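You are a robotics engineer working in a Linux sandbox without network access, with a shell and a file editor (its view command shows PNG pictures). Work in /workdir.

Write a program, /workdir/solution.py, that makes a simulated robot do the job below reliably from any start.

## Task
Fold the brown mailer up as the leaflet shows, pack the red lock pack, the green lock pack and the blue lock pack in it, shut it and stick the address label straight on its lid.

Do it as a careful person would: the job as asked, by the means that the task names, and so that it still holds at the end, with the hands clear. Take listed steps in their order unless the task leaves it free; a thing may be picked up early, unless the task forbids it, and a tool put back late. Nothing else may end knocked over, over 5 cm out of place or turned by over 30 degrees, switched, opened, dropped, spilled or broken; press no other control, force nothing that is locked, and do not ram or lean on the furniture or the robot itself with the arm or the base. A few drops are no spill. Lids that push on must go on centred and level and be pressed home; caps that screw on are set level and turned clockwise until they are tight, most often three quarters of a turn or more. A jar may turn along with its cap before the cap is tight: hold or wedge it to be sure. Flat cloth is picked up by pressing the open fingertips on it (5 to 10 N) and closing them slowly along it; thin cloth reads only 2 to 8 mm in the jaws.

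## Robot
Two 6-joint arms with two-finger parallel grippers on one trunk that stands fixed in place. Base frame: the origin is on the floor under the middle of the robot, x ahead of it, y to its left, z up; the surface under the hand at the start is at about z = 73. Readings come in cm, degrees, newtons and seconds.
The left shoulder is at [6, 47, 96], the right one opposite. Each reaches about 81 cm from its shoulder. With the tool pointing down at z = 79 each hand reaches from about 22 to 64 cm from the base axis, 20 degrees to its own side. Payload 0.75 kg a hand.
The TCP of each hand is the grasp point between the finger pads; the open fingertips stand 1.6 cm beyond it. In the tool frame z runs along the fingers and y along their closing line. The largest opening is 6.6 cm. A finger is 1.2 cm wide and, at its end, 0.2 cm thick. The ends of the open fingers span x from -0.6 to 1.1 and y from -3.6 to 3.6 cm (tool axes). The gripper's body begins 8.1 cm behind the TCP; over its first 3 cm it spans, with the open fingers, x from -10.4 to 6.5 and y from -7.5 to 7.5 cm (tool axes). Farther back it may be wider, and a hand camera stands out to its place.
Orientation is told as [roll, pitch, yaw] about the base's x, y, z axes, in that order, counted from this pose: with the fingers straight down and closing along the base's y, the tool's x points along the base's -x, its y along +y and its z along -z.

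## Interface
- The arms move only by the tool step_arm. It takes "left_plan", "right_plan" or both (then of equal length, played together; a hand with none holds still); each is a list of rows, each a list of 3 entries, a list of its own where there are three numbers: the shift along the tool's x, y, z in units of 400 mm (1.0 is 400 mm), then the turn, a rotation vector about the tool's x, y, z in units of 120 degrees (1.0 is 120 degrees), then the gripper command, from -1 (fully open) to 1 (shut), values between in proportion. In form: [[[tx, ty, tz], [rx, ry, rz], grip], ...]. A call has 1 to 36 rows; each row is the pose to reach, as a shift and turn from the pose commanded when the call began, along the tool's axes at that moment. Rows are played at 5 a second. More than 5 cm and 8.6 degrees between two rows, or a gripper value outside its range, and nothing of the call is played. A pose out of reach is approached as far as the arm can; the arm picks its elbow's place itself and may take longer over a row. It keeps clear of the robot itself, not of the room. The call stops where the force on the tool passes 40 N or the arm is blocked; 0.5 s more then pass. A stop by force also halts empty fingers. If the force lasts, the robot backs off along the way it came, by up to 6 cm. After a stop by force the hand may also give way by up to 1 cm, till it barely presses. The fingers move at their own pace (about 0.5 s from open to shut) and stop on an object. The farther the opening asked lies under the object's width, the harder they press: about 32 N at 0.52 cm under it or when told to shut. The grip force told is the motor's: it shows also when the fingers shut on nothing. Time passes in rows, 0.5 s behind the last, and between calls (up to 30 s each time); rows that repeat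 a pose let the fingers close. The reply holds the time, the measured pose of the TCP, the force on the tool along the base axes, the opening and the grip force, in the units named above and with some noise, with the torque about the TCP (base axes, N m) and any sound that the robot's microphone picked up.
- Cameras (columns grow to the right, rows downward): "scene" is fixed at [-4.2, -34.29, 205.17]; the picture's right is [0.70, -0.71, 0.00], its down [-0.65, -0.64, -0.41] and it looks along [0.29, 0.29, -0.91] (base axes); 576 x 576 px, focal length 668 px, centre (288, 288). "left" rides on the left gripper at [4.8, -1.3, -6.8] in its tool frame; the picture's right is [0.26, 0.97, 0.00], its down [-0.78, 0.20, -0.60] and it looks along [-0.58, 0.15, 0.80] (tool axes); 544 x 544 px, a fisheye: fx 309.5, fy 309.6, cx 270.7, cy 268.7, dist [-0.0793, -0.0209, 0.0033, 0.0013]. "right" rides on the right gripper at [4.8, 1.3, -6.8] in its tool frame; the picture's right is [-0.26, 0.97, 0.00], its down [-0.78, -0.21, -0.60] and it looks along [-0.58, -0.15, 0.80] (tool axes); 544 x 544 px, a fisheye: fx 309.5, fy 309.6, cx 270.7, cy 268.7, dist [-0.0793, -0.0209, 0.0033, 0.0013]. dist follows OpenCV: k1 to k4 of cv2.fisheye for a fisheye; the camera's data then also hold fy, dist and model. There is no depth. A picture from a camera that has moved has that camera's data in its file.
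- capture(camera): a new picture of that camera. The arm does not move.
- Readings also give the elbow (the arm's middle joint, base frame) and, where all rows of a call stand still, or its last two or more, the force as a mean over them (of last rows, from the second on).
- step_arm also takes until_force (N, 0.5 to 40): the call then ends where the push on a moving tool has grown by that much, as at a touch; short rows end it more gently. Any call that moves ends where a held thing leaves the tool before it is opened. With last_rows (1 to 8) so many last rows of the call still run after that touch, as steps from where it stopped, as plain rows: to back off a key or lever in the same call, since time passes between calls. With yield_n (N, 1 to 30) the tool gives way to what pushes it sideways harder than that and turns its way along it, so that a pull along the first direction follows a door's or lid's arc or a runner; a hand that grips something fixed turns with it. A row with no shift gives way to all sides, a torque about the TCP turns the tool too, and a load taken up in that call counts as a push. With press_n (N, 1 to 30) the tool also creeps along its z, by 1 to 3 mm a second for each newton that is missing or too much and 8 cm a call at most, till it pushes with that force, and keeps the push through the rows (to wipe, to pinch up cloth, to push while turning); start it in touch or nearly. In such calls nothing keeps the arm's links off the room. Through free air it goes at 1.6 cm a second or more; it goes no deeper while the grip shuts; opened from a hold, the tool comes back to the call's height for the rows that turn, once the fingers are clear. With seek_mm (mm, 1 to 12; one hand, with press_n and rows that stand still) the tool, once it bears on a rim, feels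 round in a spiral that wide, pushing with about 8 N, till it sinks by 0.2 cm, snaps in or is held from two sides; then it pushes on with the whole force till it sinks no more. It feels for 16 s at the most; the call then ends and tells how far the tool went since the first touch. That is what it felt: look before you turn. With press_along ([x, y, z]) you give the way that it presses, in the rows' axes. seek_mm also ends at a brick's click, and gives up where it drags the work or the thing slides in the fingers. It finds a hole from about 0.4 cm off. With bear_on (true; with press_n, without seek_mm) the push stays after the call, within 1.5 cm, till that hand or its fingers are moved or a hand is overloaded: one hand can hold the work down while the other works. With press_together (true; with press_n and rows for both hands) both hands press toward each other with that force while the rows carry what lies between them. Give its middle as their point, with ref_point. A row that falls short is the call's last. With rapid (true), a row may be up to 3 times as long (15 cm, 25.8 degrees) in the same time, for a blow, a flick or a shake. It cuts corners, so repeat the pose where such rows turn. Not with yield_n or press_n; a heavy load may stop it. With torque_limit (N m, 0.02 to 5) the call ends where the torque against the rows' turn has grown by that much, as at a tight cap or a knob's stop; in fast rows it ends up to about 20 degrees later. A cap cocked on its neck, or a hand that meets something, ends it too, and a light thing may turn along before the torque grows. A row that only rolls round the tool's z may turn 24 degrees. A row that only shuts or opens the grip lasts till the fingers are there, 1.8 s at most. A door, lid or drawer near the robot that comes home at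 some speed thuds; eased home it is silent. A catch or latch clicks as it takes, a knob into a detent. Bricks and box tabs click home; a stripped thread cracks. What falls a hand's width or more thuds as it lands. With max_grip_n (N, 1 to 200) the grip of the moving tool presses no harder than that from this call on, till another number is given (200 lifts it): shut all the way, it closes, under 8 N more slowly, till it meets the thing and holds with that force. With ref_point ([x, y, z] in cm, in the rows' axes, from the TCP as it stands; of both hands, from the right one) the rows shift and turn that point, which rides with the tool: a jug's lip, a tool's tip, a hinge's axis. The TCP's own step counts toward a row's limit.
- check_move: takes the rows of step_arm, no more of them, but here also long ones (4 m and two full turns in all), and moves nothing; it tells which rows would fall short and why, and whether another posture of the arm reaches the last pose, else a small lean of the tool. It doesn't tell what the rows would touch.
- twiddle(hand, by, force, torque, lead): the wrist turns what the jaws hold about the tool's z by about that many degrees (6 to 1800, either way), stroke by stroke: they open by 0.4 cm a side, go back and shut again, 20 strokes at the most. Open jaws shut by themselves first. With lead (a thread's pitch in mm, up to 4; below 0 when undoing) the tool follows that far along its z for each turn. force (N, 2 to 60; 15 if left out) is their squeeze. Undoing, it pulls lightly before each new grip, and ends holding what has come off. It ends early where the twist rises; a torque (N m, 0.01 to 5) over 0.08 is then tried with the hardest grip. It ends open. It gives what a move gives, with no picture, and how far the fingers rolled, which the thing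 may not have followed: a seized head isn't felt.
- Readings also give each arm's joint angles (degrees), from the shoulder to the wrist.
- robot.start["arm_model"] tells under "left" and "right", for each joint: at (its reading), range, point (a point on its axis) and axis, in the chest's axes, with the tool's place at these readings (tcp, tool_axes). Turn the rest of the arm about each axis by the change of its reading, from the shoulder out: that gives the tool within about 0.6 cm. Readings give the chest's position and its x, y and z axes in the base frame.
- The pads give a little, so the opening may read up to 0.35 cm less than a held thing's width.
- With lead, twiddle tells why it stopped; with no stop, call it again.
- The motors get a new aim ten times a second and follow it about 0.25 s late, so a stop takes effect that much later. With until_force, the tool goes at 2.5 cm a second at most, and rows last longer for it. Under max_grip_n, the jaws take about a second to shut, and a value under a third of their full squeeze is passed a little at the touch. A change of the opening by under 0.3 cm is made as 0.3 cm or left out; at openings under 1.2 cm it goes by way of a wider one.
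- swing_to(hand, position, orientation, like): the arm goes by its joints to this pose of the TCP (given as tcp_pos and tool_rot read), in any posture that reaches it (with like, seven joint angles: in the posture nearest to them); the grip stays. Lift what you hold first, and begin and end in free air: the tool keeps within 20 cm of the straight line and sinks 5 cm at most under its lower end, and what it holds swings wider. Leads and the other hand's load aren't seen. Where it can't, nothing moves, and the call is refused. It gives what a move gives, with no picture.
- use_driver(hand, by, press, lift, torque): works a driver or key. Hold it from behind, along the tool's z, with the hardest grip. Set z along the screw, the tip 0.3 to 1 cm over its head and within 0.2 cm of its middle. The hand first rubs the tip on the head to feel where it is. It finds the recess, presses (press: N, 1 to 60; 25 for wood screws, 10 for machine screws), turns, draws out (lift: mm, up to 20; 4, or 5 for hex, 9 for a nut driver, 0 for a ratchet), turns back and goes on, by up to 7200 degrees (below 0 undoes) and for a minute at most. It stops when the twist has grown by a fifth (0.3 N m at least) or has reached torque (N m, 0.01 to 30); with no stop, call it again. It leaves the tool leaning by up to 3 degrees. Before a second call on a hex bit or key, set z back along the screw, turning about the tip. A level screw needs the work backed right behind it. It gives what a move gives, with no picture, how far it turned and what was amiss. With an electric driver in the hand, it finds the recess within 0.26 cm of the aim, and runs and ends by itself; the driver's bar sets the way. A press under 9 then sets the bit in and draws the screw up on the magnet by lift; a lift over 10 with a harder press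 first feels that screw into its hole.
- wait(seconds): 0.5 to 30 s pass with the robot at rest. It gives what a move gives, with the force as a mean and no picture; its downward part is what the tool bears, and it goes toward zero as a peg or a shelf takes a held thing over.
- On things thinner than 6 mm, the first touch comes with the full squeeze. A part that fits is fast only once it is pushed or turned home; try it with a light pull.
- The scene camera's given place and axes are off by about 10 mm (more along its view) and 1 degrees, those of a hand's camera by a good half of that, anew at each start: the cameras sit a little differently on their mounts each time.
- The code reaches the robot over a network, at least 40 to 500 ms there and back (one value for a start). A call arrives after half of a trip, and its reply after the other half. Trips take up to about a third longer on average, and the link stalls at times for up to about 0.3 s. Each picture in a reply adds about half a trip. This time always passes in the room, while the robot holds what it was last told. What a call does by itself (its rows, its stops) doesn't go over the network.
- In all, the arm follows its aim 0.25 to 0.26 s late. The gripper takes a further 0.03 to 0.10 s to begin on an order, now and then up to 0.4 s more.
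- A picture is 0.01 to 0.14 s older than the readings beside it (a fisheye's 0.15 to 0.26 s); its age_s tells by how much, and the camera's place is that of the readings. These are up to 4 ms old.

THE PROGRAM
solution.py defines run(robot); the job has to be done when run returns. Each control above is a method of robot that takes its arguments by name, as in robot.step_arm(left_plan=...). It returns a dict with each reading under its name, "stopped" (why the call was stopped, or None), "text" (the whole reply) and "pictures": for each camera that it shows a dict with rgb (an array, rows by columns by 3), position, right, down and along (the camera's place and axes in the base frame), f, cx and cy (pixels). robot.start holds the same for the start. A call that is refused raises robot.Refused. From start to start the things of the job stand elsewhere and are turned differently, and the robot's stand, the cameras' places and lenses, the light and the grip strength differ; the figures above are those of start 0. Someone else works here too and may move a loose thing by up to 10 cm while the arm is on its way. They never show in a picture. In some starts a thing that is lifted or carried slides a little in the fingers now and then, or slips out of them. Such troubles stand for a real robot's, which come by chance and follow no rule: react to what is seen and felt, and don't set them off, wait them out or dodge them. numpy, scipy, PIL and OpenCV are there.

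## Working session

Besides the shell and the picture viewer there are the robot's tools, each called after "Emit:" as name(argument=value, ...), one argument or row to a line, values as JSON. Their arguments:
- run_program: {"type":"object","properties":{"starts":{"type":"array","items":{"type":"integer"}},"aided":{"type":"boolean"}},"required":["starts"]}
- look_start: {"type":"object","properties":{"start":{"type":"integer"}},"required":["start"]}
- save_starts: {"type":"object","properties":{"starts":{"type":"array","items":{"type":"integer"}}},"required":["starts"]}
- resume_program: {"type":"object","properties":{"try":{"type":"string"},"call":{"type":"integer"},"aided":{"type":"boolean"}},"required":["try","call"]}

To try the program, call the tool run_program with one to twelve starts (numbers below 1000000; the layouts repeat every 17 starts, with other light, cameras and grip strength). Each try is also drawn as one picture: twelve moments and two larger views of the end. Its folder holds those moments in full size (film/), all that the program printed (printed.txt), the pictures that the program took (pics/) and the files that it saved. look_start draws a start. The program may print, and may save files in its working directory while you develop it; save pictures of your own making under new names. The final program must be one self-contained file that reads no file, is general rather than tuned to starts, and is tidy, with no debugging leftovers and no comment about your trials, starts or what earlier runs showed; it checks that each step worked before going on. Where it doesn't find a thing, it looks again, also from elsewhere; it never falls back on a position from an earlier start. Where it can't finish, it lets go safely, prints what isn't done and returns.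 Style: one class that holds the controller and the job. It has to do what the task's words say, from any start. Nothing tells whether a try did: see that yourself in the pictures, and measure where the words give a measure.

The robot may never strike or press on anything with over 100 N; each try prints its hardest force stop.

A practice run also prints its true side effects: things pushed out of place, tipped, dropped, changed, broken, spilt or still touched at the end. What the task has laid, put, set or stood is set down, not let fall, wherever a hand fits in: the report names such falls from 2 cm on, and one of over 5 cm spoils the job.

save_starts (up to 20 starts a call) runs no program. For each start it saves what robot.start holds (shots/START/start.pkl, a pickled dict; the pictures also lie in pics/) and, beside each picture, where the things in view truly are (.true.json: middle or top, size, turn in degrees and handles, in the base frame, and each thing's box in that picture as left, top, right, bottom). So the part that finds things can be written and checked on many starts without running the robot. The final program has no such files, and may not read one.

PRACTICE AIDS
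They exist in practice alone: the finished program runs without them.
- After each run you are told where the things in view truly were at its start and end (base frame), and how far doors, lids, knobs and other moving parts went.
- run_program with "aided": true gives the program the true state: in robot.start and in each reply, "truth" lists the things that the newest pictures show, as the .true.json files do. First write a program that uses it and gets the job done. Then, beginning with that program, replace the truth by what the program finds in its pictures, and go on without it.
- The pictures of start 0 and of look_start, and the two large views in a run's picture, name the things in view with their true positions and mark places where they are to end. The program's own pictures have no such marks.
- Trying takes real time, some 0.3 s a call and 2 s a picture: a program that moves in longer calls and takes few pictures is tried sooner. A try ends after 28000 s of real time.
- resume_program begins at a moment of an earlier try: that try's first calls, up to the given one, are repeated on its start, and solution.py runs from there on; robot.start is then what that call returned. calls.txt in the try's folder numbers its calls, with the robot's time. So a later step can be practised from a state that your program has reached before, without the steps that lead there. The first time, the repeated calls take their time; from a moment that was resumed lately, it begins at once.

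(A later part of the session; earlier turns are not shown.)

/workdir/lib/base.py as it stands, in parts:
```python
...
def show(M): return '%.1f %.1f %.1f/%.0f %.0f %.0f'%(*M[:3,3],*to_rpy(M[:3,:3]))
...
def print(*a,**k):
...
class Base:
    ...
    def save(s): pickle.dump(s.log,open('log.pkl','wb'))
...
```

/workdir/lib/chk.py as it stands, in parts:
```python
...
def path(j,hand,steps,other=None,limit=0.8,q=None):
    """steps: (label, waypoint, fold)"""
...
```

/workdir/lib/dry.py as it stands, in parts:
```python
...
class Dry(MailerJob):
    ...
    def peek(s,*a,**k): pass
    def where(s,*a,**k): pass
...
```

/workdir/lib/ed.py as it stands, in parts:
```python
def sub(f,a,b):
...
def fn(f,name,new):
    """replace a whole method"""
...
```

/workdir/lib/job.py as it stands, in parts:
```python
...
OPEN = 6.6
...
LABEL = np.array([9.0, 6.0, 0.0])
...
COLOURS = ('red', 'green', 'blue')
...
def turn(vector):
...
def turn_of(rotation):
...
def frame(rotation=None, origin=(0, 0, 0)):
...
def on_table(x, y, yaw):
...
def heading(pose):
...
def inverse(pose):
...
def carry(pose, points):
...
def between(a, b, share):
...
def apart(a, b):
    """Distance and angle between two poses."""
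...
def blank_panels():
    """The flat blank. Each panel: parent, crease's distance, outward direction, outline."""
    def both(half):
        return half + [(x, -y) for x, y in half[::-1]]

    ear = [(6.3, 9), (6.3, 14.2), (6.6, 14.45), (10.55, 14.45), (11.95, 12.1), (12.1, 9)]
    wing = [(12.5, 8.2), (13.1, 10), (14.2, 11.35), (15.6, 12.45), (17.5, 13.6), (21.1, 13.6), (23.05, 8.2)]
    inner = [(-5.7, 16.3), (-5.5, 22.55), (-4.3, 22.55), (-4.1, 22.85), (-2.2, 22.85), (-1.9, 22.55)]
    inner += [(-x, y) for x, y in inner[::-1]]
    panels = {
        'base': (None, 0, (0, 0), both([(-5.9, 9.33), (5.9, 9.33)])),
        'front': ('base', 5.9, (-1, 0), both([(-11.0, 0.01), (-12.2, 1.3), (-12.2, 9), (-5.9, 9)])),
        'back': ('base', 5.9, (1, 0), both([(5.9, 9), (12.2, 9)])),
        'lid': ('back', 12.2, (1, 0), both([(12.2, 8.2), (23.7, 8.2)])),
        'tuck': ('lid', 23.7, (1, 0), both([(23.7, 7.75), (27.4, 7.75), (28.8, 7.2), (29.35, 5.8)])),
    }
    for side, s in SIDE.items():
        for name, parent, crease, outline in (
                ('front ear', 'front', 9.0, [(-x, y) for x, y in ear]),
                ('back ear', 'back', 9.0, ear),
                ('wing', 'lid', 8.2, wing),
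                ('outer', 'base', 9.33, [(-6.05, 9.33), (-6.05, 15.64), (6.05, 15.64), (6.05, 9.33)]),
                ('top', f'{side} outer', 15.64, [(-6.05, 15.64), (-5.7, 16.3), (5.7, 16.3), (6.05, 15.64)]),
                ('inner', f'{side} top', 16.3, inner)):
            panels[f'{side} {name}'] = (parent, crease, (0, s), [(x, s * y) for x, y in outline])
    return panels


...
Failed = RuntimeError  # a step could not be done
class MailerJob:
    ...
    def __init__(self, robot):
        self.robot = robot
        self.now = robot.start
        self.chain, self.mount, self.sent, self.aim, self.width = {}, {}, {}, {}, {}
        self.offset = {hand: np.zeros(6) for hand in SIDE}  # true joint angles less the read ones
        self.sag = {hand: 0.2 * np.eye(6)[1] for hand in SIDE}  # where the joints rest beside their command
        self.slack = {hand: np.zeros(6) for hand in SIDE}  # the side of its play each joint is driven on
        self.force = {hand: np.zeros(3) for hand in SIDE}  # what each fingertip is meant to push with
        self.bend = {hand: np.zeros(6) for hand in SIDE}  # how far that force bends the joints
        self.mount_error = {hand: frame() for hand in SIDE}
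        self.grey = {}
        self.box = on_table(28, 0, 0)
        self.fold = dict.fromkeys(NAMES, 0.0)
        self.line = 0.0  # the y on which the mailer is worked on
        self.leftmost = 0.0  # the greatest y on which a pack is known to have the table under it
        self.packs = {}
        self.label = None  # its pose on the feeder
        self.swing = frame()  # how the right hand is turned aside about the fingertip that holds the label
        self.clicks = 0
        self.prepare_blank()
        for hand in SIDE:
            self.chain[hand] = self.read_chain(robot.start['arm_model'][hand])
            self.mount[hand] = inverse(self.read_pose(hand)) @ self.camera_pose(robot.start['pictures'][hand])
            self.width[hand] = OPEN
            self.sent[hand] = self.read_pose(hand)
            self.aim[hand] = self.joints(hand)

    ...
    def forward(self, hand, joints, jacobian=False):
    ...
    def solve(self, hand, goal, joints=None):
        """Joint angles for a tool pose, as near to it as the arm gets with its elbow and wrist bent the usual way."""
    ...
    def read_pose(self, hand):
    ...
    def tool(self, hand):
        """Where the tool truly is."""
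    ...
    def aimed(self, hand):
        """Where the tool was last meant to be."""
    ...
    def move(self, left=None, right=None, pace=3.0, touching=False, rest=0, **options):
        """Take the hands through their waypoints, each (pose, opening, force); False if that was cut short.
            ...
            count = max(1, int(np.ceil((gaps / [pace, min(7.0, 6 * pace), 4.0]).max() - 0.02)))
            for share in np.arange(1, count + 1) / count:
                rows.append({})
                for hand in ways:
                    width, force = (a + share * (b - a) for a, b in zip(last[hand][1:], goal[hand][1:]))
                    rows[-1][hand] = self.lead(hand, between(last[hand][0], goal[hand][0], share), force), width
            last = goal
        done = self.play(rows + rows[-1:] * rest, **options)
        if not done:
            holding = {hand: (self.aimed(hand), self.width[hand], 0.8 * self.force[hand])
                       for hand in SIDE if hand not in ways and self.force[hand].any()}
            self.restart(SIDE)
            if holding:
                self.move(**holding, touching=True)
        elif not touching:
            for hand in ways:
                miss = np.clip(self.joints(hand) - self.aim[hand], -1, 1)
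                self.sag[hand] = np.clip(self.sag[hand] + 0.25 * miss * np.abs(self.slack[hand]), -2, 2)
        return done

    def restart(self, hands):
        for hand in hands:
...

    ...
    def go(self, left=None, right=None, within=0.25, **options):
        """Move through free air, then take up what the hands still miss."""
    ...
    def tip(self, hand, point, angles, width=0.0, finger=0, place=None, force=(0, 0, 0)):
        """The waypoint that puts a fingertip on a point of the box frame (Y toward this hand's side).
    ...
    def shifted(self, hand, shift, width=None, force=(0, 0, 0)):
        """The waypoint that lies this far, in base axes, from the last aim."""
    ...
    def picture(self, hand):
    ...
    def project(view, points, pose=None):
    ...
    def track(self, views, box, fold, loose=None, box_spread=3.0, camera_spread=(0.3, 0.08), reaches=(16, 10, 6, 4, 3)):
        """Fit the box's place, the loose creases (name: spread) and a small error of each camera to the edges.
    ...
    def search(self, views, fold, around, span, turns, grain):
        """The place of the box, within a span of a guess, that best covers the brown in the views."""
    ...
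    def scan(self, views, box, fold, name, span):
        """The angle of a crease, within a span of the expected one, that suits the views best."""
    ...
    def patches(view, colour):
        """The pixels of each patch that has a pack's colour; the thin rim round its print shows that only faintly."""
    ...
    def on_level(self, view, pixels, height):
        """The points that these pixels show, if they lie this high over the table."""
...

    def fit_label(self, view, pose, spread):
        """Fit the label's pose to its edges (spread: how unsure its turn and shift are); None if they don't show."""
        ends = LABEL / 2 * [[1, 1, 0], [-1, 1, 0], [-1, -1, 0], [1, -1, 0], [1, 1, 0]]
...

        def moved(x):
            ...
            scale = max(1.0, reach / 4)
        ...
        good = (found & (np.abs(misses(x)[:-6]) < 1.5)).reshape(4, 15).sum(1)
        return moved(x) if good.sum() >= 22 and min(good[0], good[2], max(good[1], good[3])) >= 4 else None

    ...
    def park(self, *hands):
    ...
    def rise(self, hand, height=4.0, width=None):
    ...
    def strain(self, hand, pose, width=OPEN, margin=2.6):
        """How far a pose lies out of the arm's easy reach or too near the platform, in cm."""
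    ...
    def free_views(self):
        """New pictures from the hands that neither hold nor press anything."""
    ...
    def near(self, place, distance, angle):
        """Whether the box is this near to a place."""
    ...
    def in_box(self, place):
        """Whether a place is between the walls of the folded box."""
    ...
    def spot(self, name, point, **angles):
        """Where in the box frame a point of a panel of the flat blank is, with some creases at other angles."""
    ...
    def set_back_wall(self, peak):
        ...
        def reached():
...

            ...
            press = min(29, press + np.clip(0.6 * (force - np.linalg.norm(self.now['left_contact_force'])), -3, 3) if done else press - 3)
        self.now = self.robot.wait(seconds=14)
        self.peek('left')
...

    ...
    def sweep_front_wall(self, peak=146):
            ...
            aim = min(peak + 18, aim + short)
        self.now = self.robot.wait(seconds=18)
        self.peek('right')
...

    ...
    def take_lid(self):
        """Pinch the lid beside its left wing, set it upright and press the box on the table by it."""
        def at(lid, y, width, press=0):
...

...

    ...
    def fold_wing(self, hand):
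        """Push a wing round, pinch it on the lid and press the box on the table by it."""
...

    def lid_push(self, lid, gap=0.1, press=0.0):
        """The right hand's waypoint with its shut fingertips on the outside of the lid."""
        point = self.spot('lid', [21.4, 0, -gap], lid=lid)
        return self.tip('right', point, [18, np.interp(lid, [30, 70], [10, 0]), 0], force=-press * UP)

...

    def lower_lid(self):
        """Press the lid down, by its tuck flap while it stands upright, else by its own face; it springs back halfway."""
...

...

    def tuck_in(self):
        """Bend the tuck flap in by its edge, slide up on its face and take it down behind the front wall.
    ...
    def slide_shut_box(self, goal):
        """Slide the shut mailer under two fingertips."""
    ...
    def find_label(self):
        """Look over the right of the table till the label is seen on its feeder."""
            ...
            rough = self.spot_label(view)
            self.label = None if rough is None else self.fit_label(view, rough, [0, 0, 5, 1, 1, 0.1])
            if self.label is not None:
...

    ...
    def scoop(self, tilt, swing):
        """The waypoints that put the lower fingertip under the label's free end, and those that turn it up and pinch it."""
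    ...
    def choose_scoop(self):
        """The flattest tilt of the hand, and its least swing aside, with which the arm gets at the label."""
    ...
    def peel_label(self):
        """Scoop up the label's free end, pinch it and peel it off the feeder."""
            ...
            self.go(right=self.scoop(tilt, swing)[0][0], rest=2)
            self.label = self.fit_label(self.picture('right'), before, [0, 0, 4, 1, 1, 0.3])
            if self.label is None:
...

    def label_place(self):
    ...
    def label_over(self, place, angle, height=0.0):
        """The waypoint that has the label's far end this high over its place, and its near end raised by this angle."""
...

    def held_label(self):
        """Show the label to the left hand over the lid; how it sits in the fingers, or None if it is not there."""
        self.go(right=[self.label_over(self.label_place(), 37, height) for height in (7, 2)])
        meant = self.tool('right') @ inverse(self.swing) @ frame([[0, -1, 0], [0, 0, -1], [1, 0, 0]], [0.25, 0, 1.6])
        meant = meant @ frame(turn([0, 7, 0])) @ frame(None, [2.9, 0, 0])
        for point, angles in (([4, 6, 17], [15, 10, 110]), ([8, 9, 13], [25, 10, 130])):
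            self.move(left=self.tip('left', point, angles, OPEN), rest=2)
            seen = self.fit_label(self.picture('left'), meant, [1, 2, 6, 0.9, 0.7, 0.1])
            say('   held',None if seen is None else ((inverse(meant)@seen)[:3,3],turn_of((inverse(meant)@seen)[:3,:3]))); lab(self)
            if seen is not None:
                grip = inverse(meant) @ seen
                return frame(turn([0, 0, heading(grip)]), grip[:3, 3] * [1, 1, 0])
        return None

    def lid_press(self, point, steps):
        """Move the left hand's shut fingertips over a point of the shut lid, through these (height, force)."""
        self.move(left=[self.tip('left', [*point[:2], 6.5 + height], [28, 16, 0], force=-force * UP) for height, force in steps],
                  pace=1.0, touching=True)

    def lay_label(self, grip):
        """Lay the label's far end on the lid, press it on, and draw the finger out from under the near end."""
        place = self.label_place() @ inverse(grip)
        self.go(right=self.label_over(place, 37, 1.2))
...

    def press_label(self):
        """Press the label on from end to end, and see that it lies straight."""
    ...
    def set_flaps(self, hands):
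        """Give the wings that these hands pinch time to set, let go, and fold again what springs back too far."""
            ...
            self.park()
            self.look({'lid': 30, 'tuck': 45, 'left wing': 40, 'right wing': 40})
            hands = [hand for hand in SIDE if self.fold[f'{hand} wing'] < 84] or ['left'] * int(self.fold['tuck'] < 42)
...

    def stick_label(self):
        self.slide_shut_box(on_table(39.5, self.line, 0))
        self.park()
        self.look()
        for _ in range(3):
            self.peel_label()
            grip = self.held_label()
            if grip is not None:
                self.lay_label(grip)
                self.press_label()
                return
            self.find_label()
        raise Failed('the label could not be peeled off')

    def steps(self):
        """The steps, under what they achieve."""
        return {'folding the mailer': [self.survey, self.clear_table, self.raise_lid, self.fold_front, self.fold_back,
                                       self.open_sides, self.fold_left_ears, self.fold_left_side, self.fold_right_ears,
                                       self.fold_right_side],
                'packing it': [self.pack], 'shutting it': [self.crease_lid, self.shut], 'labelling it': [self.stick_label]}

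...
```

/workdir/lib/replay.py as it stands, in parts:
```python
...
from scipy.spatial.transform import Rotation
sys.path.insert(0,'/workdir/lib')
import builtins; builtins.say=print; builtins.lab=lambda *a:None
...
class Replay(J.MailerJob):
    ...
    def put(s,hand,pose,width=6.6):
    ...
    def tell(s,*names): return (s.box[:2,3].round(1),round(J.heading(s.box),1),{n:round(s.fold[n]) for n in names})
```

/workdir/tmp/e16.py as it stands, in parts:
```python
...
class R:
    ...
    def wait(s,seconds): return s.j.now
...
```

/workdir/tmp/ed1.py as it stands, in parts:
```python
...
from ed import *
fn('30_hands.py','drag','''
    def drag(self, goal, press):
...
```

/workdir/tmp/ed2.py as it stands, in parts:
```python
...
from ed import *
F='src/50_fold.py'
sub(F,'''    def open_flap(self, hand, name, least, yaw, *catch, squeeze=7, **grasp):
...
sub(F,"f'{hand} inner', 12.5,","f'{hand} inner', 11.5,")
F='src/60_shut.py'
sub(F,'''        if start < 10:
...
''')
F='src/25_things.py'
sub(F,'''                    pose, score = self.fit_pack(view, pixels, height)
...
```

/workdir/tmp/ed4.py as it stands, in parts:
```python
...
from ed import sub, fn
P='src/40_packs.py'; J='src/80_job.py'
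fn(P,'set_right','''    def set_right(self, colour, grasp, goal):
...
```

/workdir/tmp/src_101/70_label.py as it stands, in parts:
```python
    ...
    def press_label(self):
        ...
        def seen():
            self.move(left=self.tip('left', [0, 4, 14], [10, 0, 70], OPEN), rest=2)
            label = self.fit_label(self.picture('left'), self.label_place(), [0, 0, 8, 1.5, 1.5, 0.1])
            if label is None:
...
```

View /workdir/tmp/a.png

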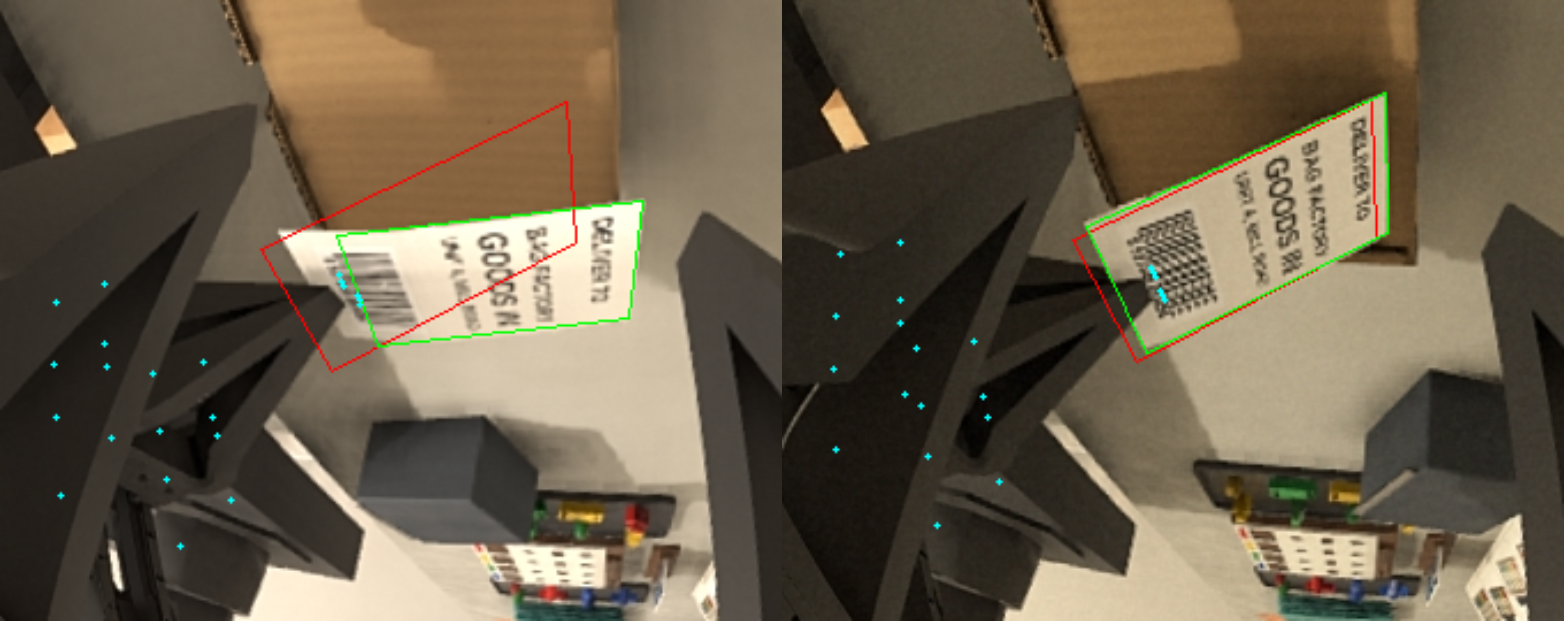

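```bash
cd /workdir && cat > tmp/ed5.py <<'EOF'
import sys; sys.path.insert(0,'/workdir/lib')
from ed import *
# 1 stops while waiting
sub('10_motion.py','''        if not done:
            holding = {hand: (self.aimed(hand), self.width[hand], 0.8 * self.force[hand])
                       for hand in SIDE if hand not in ways and self.force[hand].any()}
            self.restart(SIDE)
            if holding:
                self.move(**holding, touching=True)
        elif''','''        if not done:
            self.push_on([hand for hand in SIDE if hand not in ways])
        elif''')
sub('10_motion.py','''    def restart(self, hands):''','''    def dwell(self, seconds):
        """Let time pass with the hands pushing as they do, also if their force stops the wait."""
        end = self.now['clock'] + seconds
        while self.now['clock'] < end - 1:
            self.now = self.robot.wait(seconds=end - self.now['clock'])
            if self.now['stopped']:
                self.sent = {hand: self.read_pose(hand) for hand in SIDE}
                self.push_on(SIDE, pace=0.6)

    def push_on(self, hands, **options):
        """After a stop: let these hands push again as they did, though less hard, and take the others as they are."""
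        pushing = {hand: (self.aimed(hand), self.width[hand], 0.8 * self.force[hand]) for hand in hands if self.force[hand].any()}
        self.restart(SIDE)
        if pushing:
            self.move(**pushing, touching=True, **options)

    def restart(self, hands):''')
sub('50_fold.py','self.now = self.robot.wait(seconds=14)','self.dwell(14)')
sub('50_fold.py','self.now = self.robot.wait(seconds=18)','self.dwell(18)')
sub('80_job.py','self.now = self.robot.wait(seconds=14)','self.dwell(14)')
# 2 lid
fn('30_hands.py','look','''
    def fit_mailer(self, views, fold, loose, wide):
        """How much of the mailer's outline fits the views, and its place and creases; searched for nearby or widely."""
        box, fold = self.box, dict(fold)
        for reach, grain in [(12, 2.0)] * wide + [(4, 1.0)]:
            box = self.search(views, fold, box, reach, np.arange(-2, 2.1, 0.5 / grain) * reach * grain, grain)
            for name in loose:
                fold[name] = self.scan(views, box, fold, name, loose[name]) if loose[name] > 9 else fold[name]
        box, fold, _, edges = self.track(views, box, fold, {name: min(span, 12) for name, span in loose.items()})
        say('   fit',wide,round(edges['good'][edges['free']].mean(),2),box[:2,3],round(fold['lid']))
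        return edges['good'][edges['free']].mean(), box, fold

    def look(self, loose=None, views=None, doubts=()):
        """Follow the box and its loose creases (name: how far off it may be) in new pictures.

        Each doubt holds other angles that some creases may have; they are tried unless the outline fits very well.
        """
        loose = loose or {}
        for least in (0.55, 0.48):
            views = views or self.free_views()
            fits = [self.fit_mailer(views, self.fold, loose, False)]
            if fits[0][0] < (0.85 if doubts else 0.55):
                fits += [self.fit_mailer(views, {**self.fold, **doubt}, {'back': 12, 'lid': 12, **loose}, True)
                         for doubt in ({}, *doubts)]
            share, box, fold = max(fits, key=lambda fit: fit[0])
            if share > least:
                self.box, self.fold = box, fold
                return
            self.park(*[view['hand'] for view in views])
            views = None
        raise Failed('the mailer was lost from sight')
''')
sub('60_shut.py','''    def lid_push(self, lid, gap=0.1, press=0.0):
        """The right hand's waypoint with its shut fingertips on the outside of the lid."""
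        point = self.spot('lid', [21.4, 0, -gap], lid=lid)''','''    def lid_push(self, lid, gap=0.1, press=0.0, reach=21.4):
        """The right hand's waypoint with its shut fingertips on the outside of the lid."""
        point = self.spot('lid', [reach, 0, -gap], lid=lid)''')
fn('60_shut.py','lower_lid','''
    def tip_lid(self):
        """Bring the upright lid forward by pressing down on its tuck flap; it springs back halfway."""
        def on_tuck(lid, gap, tuck):
            point = self.spot('tuck', [26.5, 0, -gap], lid=lid, tuck=tuck)
            return self.tip('right', point, [20, np.interp(lid, [0, 60], [6, -4]), 0])

        start, tuck = self.fold['lid'], self.fold['tuck']
        above, end = on_tuck(start, 2.5, tuck), 62 if start < 15 else 67
        self.move(right=[(frame(None, [0, -15, 3]) @ above[0], *above[1:]), above])
        self.move(right=[on_tuck(angle, 0.2, bent) for angle, bent in np.linspace([start, tuck + 26], [end, tuck + 16], 8)],
                  pace=1.2, touching=True, rest=1)
        self.peek('scene'); self.where('right')
        self.move(right=[self.shifted('right', shift) for shift in ([0.5, 0, 4], [2, 0, 13])], pace=1.5, touching=True)
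        self.fold['lid'] = 22

    def lower_lid(self):
        """Press the leaning lid down by its face. The fingertips slide toward the hinge, so that their friction holds the box down."""
        start = self.fold['lid']
        behind = self.lid_push(start, 2, reach=22.7)
        self.move(right=[(frame(None, shift) @ behind[0], *behind[1:]) for shift in ([1, -12, 8], [1, 0, 7], [0, 0, 0])])
        self.move(right=[self.lid_push(angle, reach=np.interp(angle, [start, 65], [22.7, 21.2]))
                         for angle in np.linspace(start + 2, 87, 8)], pace=1.2, touching=True, rest=10)
        self.peek('scene'); self.where('right')
        self.move(right=[self.lid_push(angle) for angle in (70, 50, 25)], touching=True)
        self.fold['lid'] = 50

    def centre_box(self, goal):
        """Take the box between the shut fingertips of both hands and slide it to a place."""
        def at(hand, share, y, z, push=0):
            return self.tip(hand, [3, y, z], [48, 8, 0], place=between(self.box, goal, share), force=[0, -push, 0])

        self.move(**{hand: [at(hand, 0, y, z) for y, z in ((16, 9), (10.5, 3.2))] for hand in SIDE})
        self.move(**{hand: [at(hand, share, 9.6, 3.2, push) for share, push in ((0, 0), (0, 7), (0.5, 7), (1, 7), (1, 0))]
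                     for hand in SIDE}, pace=1.0, touching=True)
        self.peek('scene'); self.where('right'); self.where('left')
        self.move(**{hand: at(hand, 1, 16, 9) for hand in SIDE}, touching=True)
        self.box = goal
''')
fn('80_job.py','shut','''
    def see_lid(self, loose):
        """Look at the box after a push on its lid, which may have moved either; whether it is shut over the packs."""
        self.park()
        views = self.free_views()
        self.look(loose, views, [{'lid': lid, 'tuck': 60} for lid in (5, 28, 50)])
        spots = [self.on_level(view, pixels, 3.0).mean(0) for view in views for colour in COLOURS
                 for pixels in self.patches(view, colour) if len(pixels) > 300]
        say('   packs show',[self.in_box(frame(None, spot)) for spot in spots])
        return self.fold['lid'] > 72 and not any(self.in_box(frame(None, spot)) for spot in spots)

    def shut(self):
        """Bring the lid down in stages and tuck it in; what is seen after each decides the next."""
        for attempt in range(10):
            if not self.near(on_table(33, self.line, 0), 3.3, 12):
                self.centre_box(on_table(32, self.line, 0))
                self.see_lid({'lid': 12})
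            if self.fold['lid'] < max(18, 29 - 3 * attempt):
                self.tip_lid()
                self.see_lid({'lid': 45, 'tuck': 25})
                if self.fold['lid'] < 10:  # a wing has landed on its side wall
                    for hand in SIDE:
                        self.fold_wing(hand)
                    self.set_flaps(SIDE)
            elif self.fold['lid'] < 38:
                self.lower_lid()
                self.see_lid({'lid': 45, 'tuck': 25})
            else:
                home = self.tuck_in()
                if self.see_lid({'lid': 55}) and home:
                    self.fold['lid'] = 91
                    return
                self.fold['tuck'] = 55
                self.look({'lid': 8, 'tuck': 40})
        raise Failed('the lid does not stay shut')
''')
# 3 label
sub('25_things.py','''    def fit_label(self, view, pose, spread):
        """Fit the label's pose to its edges (spread: how unsure its turn and shift are); None if they don't show."""''','''    def see_label(self, view, guesses, spread):
        """The label's pose, near the first guess unless another fits clearly better; None if its edges don't show."""
        fits = [self.fit_label(view, guess, spread) for guess in guesses]
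        say('   label fits',[f[1] for f in fits])
        pose, score = max(fits, key=lambda fit: fit[1] * (1.15 if fit is fits[0] else 1))
        return pose if score else None

    def fit_label(self, view, pose, spread):
        """Fit the label's pose to its edges (spread: how unsure its turn and shift are); also how much of them shows, or 0."""''')
sub('25_things.py','''        return moved(x) if good.sum() >= 22 and min(good[0], good[2], max(good[1], good[3])) >= 4 else None''','''        return moved(x), good.sum() * (good.sum() >= 22 and min(good[0], good[2], max(good[1], good[3])) >= 4)''')
sub('70_label.py','self.fit_label(view, rough, [0','self.see_label(view, [rough], [0')
sub('70_label.py',"self.fit_label(self.picture('right'), before, [0","self.see_label(self.picture('right'), [before], [0")
fn('70_label.py','held_label','''
    def held_label(self):
        """Show the label to the left hand over the lid; how it sits in the fingers, or None if it is not there.

        A label that is held by its very end may stand up from the fingertips.
        """
        def meant(pitch):
            return finger @ frame(turn([0, pitch, 0])) @ frame(None, [2.9, 0, 0])

        self.go(right=[self.label_over(self.label_place(), 37, height) for height in (7, 2)])
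        finger = self.tool('right') @ inverse(self.swing) @ frame([[0, -1, 0], [0, 0, -1], [1, 0, 0]], [0.25, 0, 1.6])
        for point, angles in (([4, 6, 17], [15, 10, 110]), ([8, 9, 13], [25, 10, 130])):
            self.move(left=self.tip('left', point, angles, OPEN), rest=2)
            seen = self.see_label(self.picture('left'), [meant(pitch) for pitch in (7, -6, -19, -32, -45)], [1, 2, 6, 0.9, 0.7, 0.1])
            lab(self)
            if seen is not None:
                ahead, _, up = finger[:3, :3].T @ seen[:3, 0]
                grip = inverse(meant(np.degrees(np.arctan2(-up, ahead)))) @ seen
                say('   held',np.degrees(np.arctan2(-up, ahead)),grip[:3,3],turn_of(grip[:3,:3]))
                return frame(turn([0, 0, heading(grip)]), grip[:3, 3] * [1, 1, 0])
        return None
''')
fn('70_label.py','press_label','''
    def label_on_lid(self):
        """The pose in the box frame of the label that lies on the lid, or None if none is seen there."""
        for point, angles in (([0, 4, 14], [10, 0, 70]), ([2, 7, 17], [20, 5, 95])):
            self.move(left=self.tip('left', point, angles, OPEN), rest=2)
            label = self.see_label(self.picture('left'), [self.label_place()], [0, 0, 8, 1.5, 1.5, 0.1])
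            if label is not None:
                return inverse(self.box) @ label
        return None

    def press_label(self, label):
        """Press the label on from end to end, and see that it lies straight."""
        for x in (3.4, 1.1, -1.1, -3.4):
            self.lid_press(carry(label, [x, 0, 0]), ((1.5, 0), (0, 0), (0, 8), (0, 8), (0, 8), (0, 0), (1.5, 0)))
        self.rise('left')
        label = self.label_on_lid()
        say('   stuck',label[:3,3],heading(label)); lab(self)
        self.park()
        if label is None or abs(heading(label)) > 8:
            raise Failed('the label is not seen to lie straight on the lid')
''')
fn('80_job.py','stick_label','''
    def stick_label(self):
        """Take the label from its feeder to the lid; one that stays on the finger is laid again."""
        self.slide_shut_box(on_table(39.5, self.line, 0))
        self.park()
        self.look()
        self.peel_label()
        for _ in range(4):
            grip = self.held_label()
            if grip is None:
                self.find_label()
                self.peel_label()
                continue
            self.lay_label(grip)
            label = self.label_on_lid()
            if label is not None:
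                self.press_label(label)
                return
        raise Failed('the label could not be laid on the lid')
''')
EOF
python3 tmp/ed5.py && ./mk.sh && cat > tmp/r5.py <<'EOF'
import sys; sys.path.insert(0,'/workdir/lib')
from replay import *
from job import *
SH={'front':90,'back':90,'lid':91,'tuck':89,'left wing':95,'right wing':100,**{f'{s} {p}':a for s in J.SIDE for p,a in zip(('outer', 'top', 'inner', 'front ear', 'back ear'),(90,81,98,87,87))}}
for name,lab in (('101_105',(27.4,-43.7,-74)),('101_104',(46.4,-33.5,-112))):
    j=Replay(name)
    k=-5 if name=='101_105' else -6
    j.fold.update(SH)
    j.box=J.on_table(39.5,1,0)
    V=j.views(j.ids[k:k+2]); j.look({},V)
    j.label=frame(turn([0,0,lab[2]+90]),[lab[0],lab[1],80.5])
    v=j.views([j.ids[k+2]])[0]; j.label=j.see_label(v,[j.label],[0,0,4,1,1,0.3])
    j.scoop(*j.choose_scoop())
    pose=j.label_over(j.label_place(),37,2)[0]; j.put('right',j.forward('right',j.solve('right',pose)-j.offset['right']),0)
    v=j.views([j.ids[k+3]])[0]
    j.go=j.move=lambda **k:None; j.picture=lambda h:v
    import time; t=time.time(); print(j.held_label(),time.time()-t)
    if name=='101_105':
        j.box=on_table(39.5,1,0)
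        st={k:getattr(j,k) for k in('chain','mount','offset','mount_error','grey','box','fold','label','swing','sag','slack')}; st['line']=1.0
        j.look({},V); st['box']=j.box
        pickle.dump(st,open('tmp/st_105.pkl','wb'))
j=Replay('101_100'); j.fold.update(SH); j.fold.update({'lid':-10,'tuck':60,'left wing':89,'right wing':105}); j.box=on_table(32,-1,2); j.park=lambda *a:None
for i,pre,loose in ((470,{'lid':22},{'lid':45,'tuck':25}),(476,{'lid':50},{'lid':45,'tuck':25}),(492,{'lid':91,'tuck':89},{'lid':55})):
    j.fold.update(pre); V=j.views([i,i+1]); j.free_views=lambda:V
    t=time.time(); print(i,j.see_lid(loose),j.tell('lid','tuck','back'),time.time()-t)
    st={k:copy.deepcopy(getattr(j,k)) for k in('chain','mount','offset','mount_error','grey','box','fold','label','swing','sag','slack')}; st['line']=-1.5
    pickle.dump(st,open(f'tmp/st_100_{i}.pkl','wb'))
for x in (23,25,32,38):
  for y in (-6,0,5):
    j.box=on_table(x,y,0); print(x,y,[round(j.strain(h,j.tip(h,[3,yy,z],[48,8,0])[0],0),1) for h in SIDE for yy,z in ((16,9),(9.6,3.2))])
EOF
python3 tmp/r5.py
```

```text
   fit False 0.84 [39.7  0.9] 91
   label fits [np.int64(60)]
   label fits [np.int64(44), np.int64(41), np.int64(40), np.int64(40), np.int64(0)]
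   held -17.75248660234004 [ 1.06 -2.75 -1.76] [-0.75  0.02 -2.48]
[[ 1.    0.04  0.    1.06]
 [-0.04  1.   -0.   -2.75]
 [-0.    0.    1.   -0.  ]
 [ 0.    0.    0.    1.  ]] 0.4966888427734375
   fit False 0.84 [39.7  0.9] 91
   fit False 0.85 [39.65  0.66] 91
   label fits [np.int64(58)]
   label fits [np.int64(34), np.int64(32), np.int64(30), np.int64(0), np.int64(0)]
   held 6.142059531026659 [ 0.4   0.16 -0.04] [-0.13  0.   -0.67]
[[ 1.    0.01  0.    0.4 ]
 [-0.01  1.   -0.    0.16]
 [-0.    0.    1.   -0.  ]
 [ 0.    0.    0.    1.  ]] 0.5271453857421875
   fit False 0.93 [33.35 -0.74] 22
   packs show [np.True_]
470 False (array([33.4, -0.7]), np.float64(3.0), {'lid': 22, 'tuck': 63, 'back': 90}) 0.4189453125
   fit False 0.17 [29.58 -0.98] 91
   fit True 0.96 [24.8  -1.25] 28
   fit True 0.96 [24.81 -1.25] 16
   fit True 0.96 [24.81 -1.25] 27
   fit True 0.96 [24.8  -1.25] 28
   packs show []
476 False (array([24.8, -1.3]), np.float64(3.8), {'lid': 28, 'tuck': 63, 'back': 88}) 3.511345386505127
   fit False 0.67 [31.53 -0.51] 97
   fit True 0.88 [31.45 -0.44] 26
   fit True 0.83 [31.48 -0.52] 20
   fit True 0.76 [31.36 -0.56] 24
   fit True 0.77 [31.37 -0.54] 25
   packs show [np.True_]
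492 False (array([31.5, -0.4]), np.float64(8.9), {'lid': 26, 'tuck': 89, 'back': 87}) 2.8393070697784424
23 -6 [np.float64(0.0), np.float64(0.0), np.float64(0.0), np.float64(0.0)]
23 0 [np.float64(0.0), np.float64(0.0), np.float64(0.0), np.float64(0.0)]
23 5 [np.float64(0.0), np.float64(0.0), np.float64(0.0), np.float64(0.0)]
25 -6 [np.float64(0.0), np.float64(0.0), np.float64(0.0), np.float64(0.0)]
25 0 [np.float64(0.0), np.float64(0.0), np.float64(0.0), np.float64(0.0)]
25 5 [np.float64(0.0), np.float64(0.0), np.float64(0.0), np.float64(0.0)]
32 -6 [np.float64(0.0), np.float64(0.0), np.float64(0.0), np.float64(0.0)]
32 0 [np.float64(0.0), np.float64(0.0), np.float64(0.0), np.float64(0.0)]
32 5 [np.float64(0.0), np.float64(0.0), np.float64(0.0), np.float64(0.0)]
38 -6 [np.float64(0.0), np.float64(0.0), np.float64(0.0), np.float64(0.0)]
38 0 [np.float64(0.0), np.float64(0.0), np.float64(0.0), np.float64(0.0)]
38 5 [np.float64(0.0), np.float64(0.0), np.float64(0.0), np.float64(0.0)]
```

```bash
cd /workdir && cat > tmp/r6.py <<'EOF'
import sys; sys.path.insert(0,'/workdir/lib')
from replay import *
from job import *
import cv2
SH={'front':90,'back':90,'lid':91,'tuck':89,'left wing':95,'right wing':100,**{f'{s} {p}':a for s in J.SIDE for p,a in zip(('outer', 'top', 'inner', 'front ear', 'back ear'),(90,81,98,87,87))}}
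ims=[]
for name,lab in (('101_105',(27.4,-43.7,-74)),('101_104',(46.4,-33.5,-112))):
    j=Replay(name)
    k=-5 if name=='101_105' else -6
    j.fold.update(SH)
    j.box=J.on_table(39.5,1,0)
    V=j.views(j.ids[k:k+2]); j.look({},V)
    j.label=frame(turn([0,0,lab[2]+90]),[lab[0],lab[1],80.5])
    v=j.views([j.ids[k+2]])[0]; j.label=j.see_label(v,[j.label],[0,0,4,1,1,0.3])
    j.scoop(*j.choose_scoop())
    pose=j.label_over(j.label_place(),37,2)[0]; j.put('right',j.forward('right',j.solve('right',pose)-j.offset['right']),0)
    v=j.views([j.ids[k+3]])[0]
    finger = j.tool('right') @ inverse(j.swing) @ frame([[0, -1, 0], [0, 0, -1], [1, 0, 0]], [0.25, 0, 1.6])
    meant=lambda pitch: finger @ frame(turn([0, pitch, 0])) @ frame(None, [2.9, 0, 0])
    E=LABEL/2*[[1,1,0],[1,-1,0],[-1,-1,0],[-1,1,0]]
    im=v['rgb'].copy(); im[v['hidden']>0.5]//=np.array([1,2,2],np.uint8); im=cv2.resize(im[150:420,60:400],None,fx=2.3,fy=2.3)
    for p,c in ((7,(255,0,0)),(-6,(0,255,0)),(-19,(0,0,255)),(-32,(255,255,0))):
        P,sc=j.fit_label(v,meant(p),[1, 2, 6, 0.9, 0.7, 0.1]); g=inverse(meant(p))@P; print(p,sc,g[:3,3],turn_of(g[:3,:3]))
        cv2.polylines(im,[((j.project(v,carry(P,E))-[60,150])*2.3).astype(np.int32)],True,c,1)
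    ims.append(im)
Image.fromarray(np.hstack(ims)).save('tmp/a.png')
EOF
python3 tmp/r6.py
```

```text
   fit False 0.84 [39.7  0.9] 91
   label fits [np.int64(60)]
7 44 [ 1.43 -2.75  0.07] [ -0.2  -24.73  -2.6 ]
-6 41 [ 0.88 -1.48 -0.  ] [  2.61 -12.57  -1.46]
-19 40 [ 0.57 -0.38  0.01] [ 5.19 -0.18 -1.01]
-32 40 [ 0.48 -0.25 -0.67] [ 5.3  12.45 -1.54]
   fit False 0.85 [39.65  0.66] 91
   label fits [np.int64(58)]
7 34 [0.4  0.16 0.01] [-0.12 -0.86 -0.67]
-6 32 [-0.02  0.83 -0.02] [ 1.92 10.69  0.3 ]
-19 30 [-0.23  1.42 -0.02] [ 4.07 23.35  0.71]
-32 0 [ 0.11  1.51 -0.  ] [-0.06  0.26 27.15]
```

View /workdir/tmp/a.png

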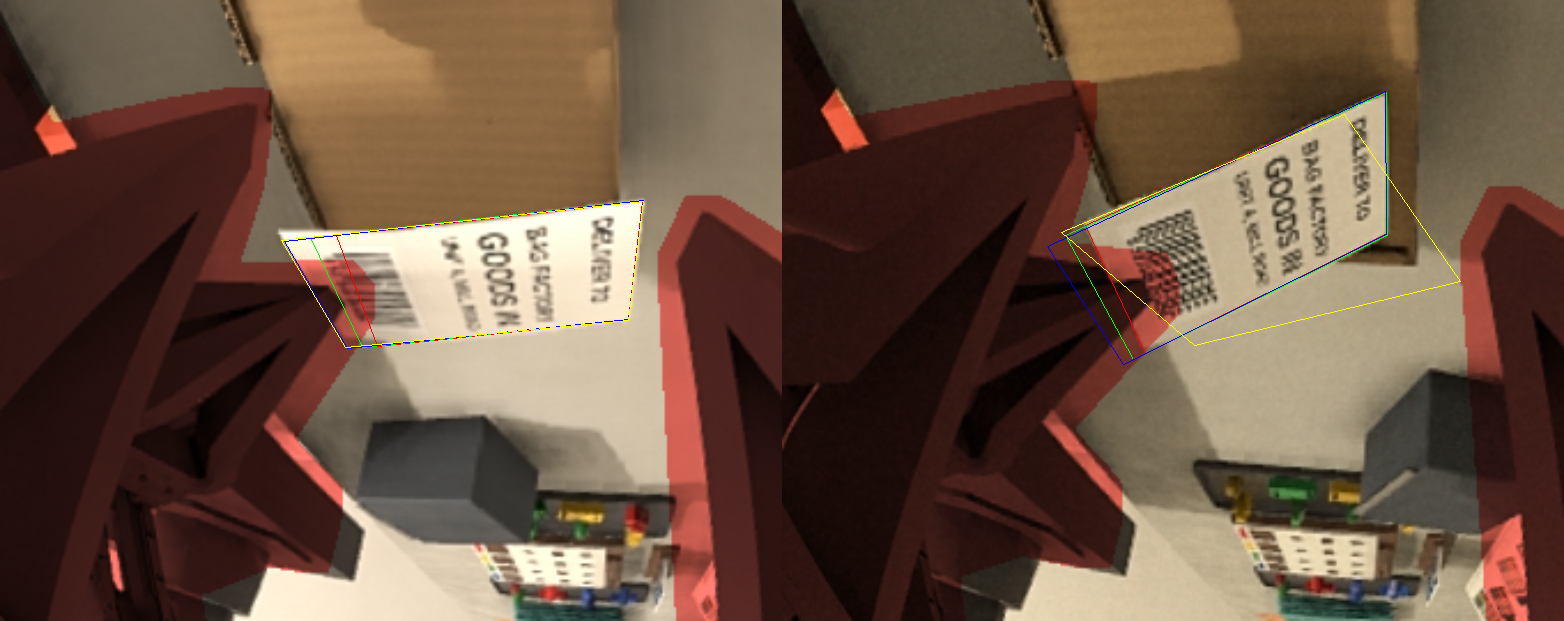

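```bash
cd /workdir && cat > tmp/ed6.py <<'EOF'
import sys; sys.path.insert(0,'/workdir/lib')
from ed import *
import shutil
shutil.copy('/workdir/tmp/src_101/25_things.py','/workdir/src/25_things.py')
sub('70_label.py','self.see_label(view, [rough], [0','self.fit_label(view, rough, [0')
sub('70_label.py',"self.see_label(self.picture('right'), [before], [0","self.fit_label(self.picture('right'), before, [0")
sub('70_label.py',"self.see_label(self.picture('left'), [self.label_place()], [0","self.fit_label(self.picture('left'), self.label_place(), [0")
fn('70_label.py','held_label','''
    def held_label(self):
        """Show the label to the left hand over the lid; how it sits in the fingers, or None if it is not there.

        A label that is held by its very end may stand up from the fingertips, so several pitches are tried.
        """
        self.go(right=[self.label_over(self.label_place(), 37, height) for height in (7, 2)])
        finger = self.tool('right') @ inverse(self.swing) @ frame([[0, -1, 0], [0, 0, -1], [1, 0, 0]], [0.25, 0, 1.6])
        guesses = [finger @ frame(turn([0, pitch, 0])) @ frame(None, [2.9, 0, 0]) for pitch in range(7, -40, -11)]
        for point, angles in (([4, 6, 17], [15, 10, 110]), ([8, 9, 13], [25, 10, 130])):
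            self.move(left=self.tip('left', point, angles, OPEN), rest=2)
            view = self.picture('left')
            fits = [self.fit_label(view, guess, [1, 2, 6, 0.9, 0.7, 0.1]) for guess in guesses]
            grips = [inverse(guess) @ fit for guess, fit in zip(guesses, fits) if fit is not None]
            say('   held',[(g[:3,3],turn_of(g[:3,:3])) for g in grips]); lab(self)
            if grips:
                grip = min(grips, key=lambda grip: np.dot(apart(grip, frame()), [3, 1]))
                return frame(turn([0, 0, heading(grip)]), grip[:3, 3] * [1, 1, 0])
        return None
''')
sub('80_job.py',"self.look(loose, views, [{","self.look({'back': 1, **loose}, views, [{")
EOF
python3 tmp/ed6.py && ./mk.sh && sed -i 's/j.see_label(v,\[j.label\],/j.fit_label(v,j.label,/' tmp/r5.py && python3 tmp/r5.py | head -40 | cut -c1-420
```

```text
   fit False 0.84 [39.7  0.9] 91
   held [(array([ 1.43, -2.75,  0.07]), array([ -0.2 , -24.73,  -2.6 ])), (array([ 1.46, -2.95, -0.9 ]), array([ -0.93, -13.24,  -2.91])), (array([ 0.57, -0.42,  0.22]), array([ 5.01, -4.19, -0.94])), (array([ 0.53, -0.25, -0.32]), array([ 5.33,  6.36, -1.23])), (array([ 0.41, -0.28, -0.99]), array([ 5.16, 17.66, -1.93]))]
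[[ 1.    0.02  0.    0.57]
 [-0.02  1.   -0.   -0.42]
 [-0.    0.    1.    0.  ]
 [ 0.    0.    0.    1.  ]] 0.5091228485107422
   fit False 0.84 [39.7  0.9] 91
   fit False 0.85 [39.65  0.66] 91
   held [(array([0.4 , 0.16, 0.01]), array([-0.12, -0.86, -0.67])), (array([ 0.34,  0.17, -0.6 ]), array([-0.06, 10.1 , -0.54])), (array([-0.19,  1.25, -0.02]), array([ 3.29, 19.3 ,  0.59]))]
[[ 1.    0.01  0.    0.4 ]
 [-0.01  1.   -0.    0.16]
 [-0.    0.    1.    0.  ]
 [ 0.    0.    0.    1.  ]] 0.5052750110626221
   fit False 0.92 [33.33 -0.75] 23
   packs show [np.True_]
470 False (array([33.3, -0.7]), np.float64(3.0), {'lid': 23, 'tuck': 63, 'back': 90}) 0.433368444442749
   fit False 0.17 [28.3  -1.05] 95
   fit True 0.95 [24.83 -1.24] 26
   fit True 0.95 [24.83 -1.24] 26
   fit True 0.95 [24.83 -1.24] 26
   fit True 0.95 [24.83 -1.24] 26
   packs show []
476 False (array([24.8, -1.2]), np.float64(3.7), {'lid': 26, 'tuck': 63, 'back': 89}) 3.3828797340393066
   fit False 0.75 [31.51 -0.49] 103
   fit True 0.77 [31.59 -0.46] 83
   fit True 0.81 [31.37 -0.58] 23
   fit True 0.81 [31.37 -0.58] 23
   fit True 0.81 [31.37 -0.58] 23
   packs show [np.True_]
492 False (array([31.4, -0.6]), np.float64(9.7), {'lid': 23, 'tuck': 60, 'back': 90}) 2.6954681873321533
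23 -6 [np.float64(0.0), np.float64(0.0), np.float64(0.0), np.float64(0.0)]
23 0 [np.float64(0.0), np.float64(0.0), np.float64(0.0), np.float64(0.0)]
23 5 [np.float64(0.0), np.float64(0.0), np.float64(0.0), np.float64(0.0)]
25 -6 [np.float64(0.0), np.float64(0.0), np.float64(0.0), np.float64(0.0)]
25 0 [np.float64(0.0), np.float64(0.0), np.float64(0.0), np.float64(0.0)]
25 5 [np.float64(0.0), np.float64(0.0), np.float64(0.0), np.float64(0.0)]
32 -6 [np.float64(0.0), np.float64(0.0), np.float64(0.0), np.float64(0.0)]
32 0 [np.float64(0.0), np.float64(0.0), np.float64(0.0), np.float64(0.0)]
32 5 [np.float64(0.0), np.float64(0.0), np.float64(0.0), np.float64(0.0)]
38 -6 [np.float64(0.0), np.float64(0.0), np.float64(0.0), np.float64(0.0)]
```

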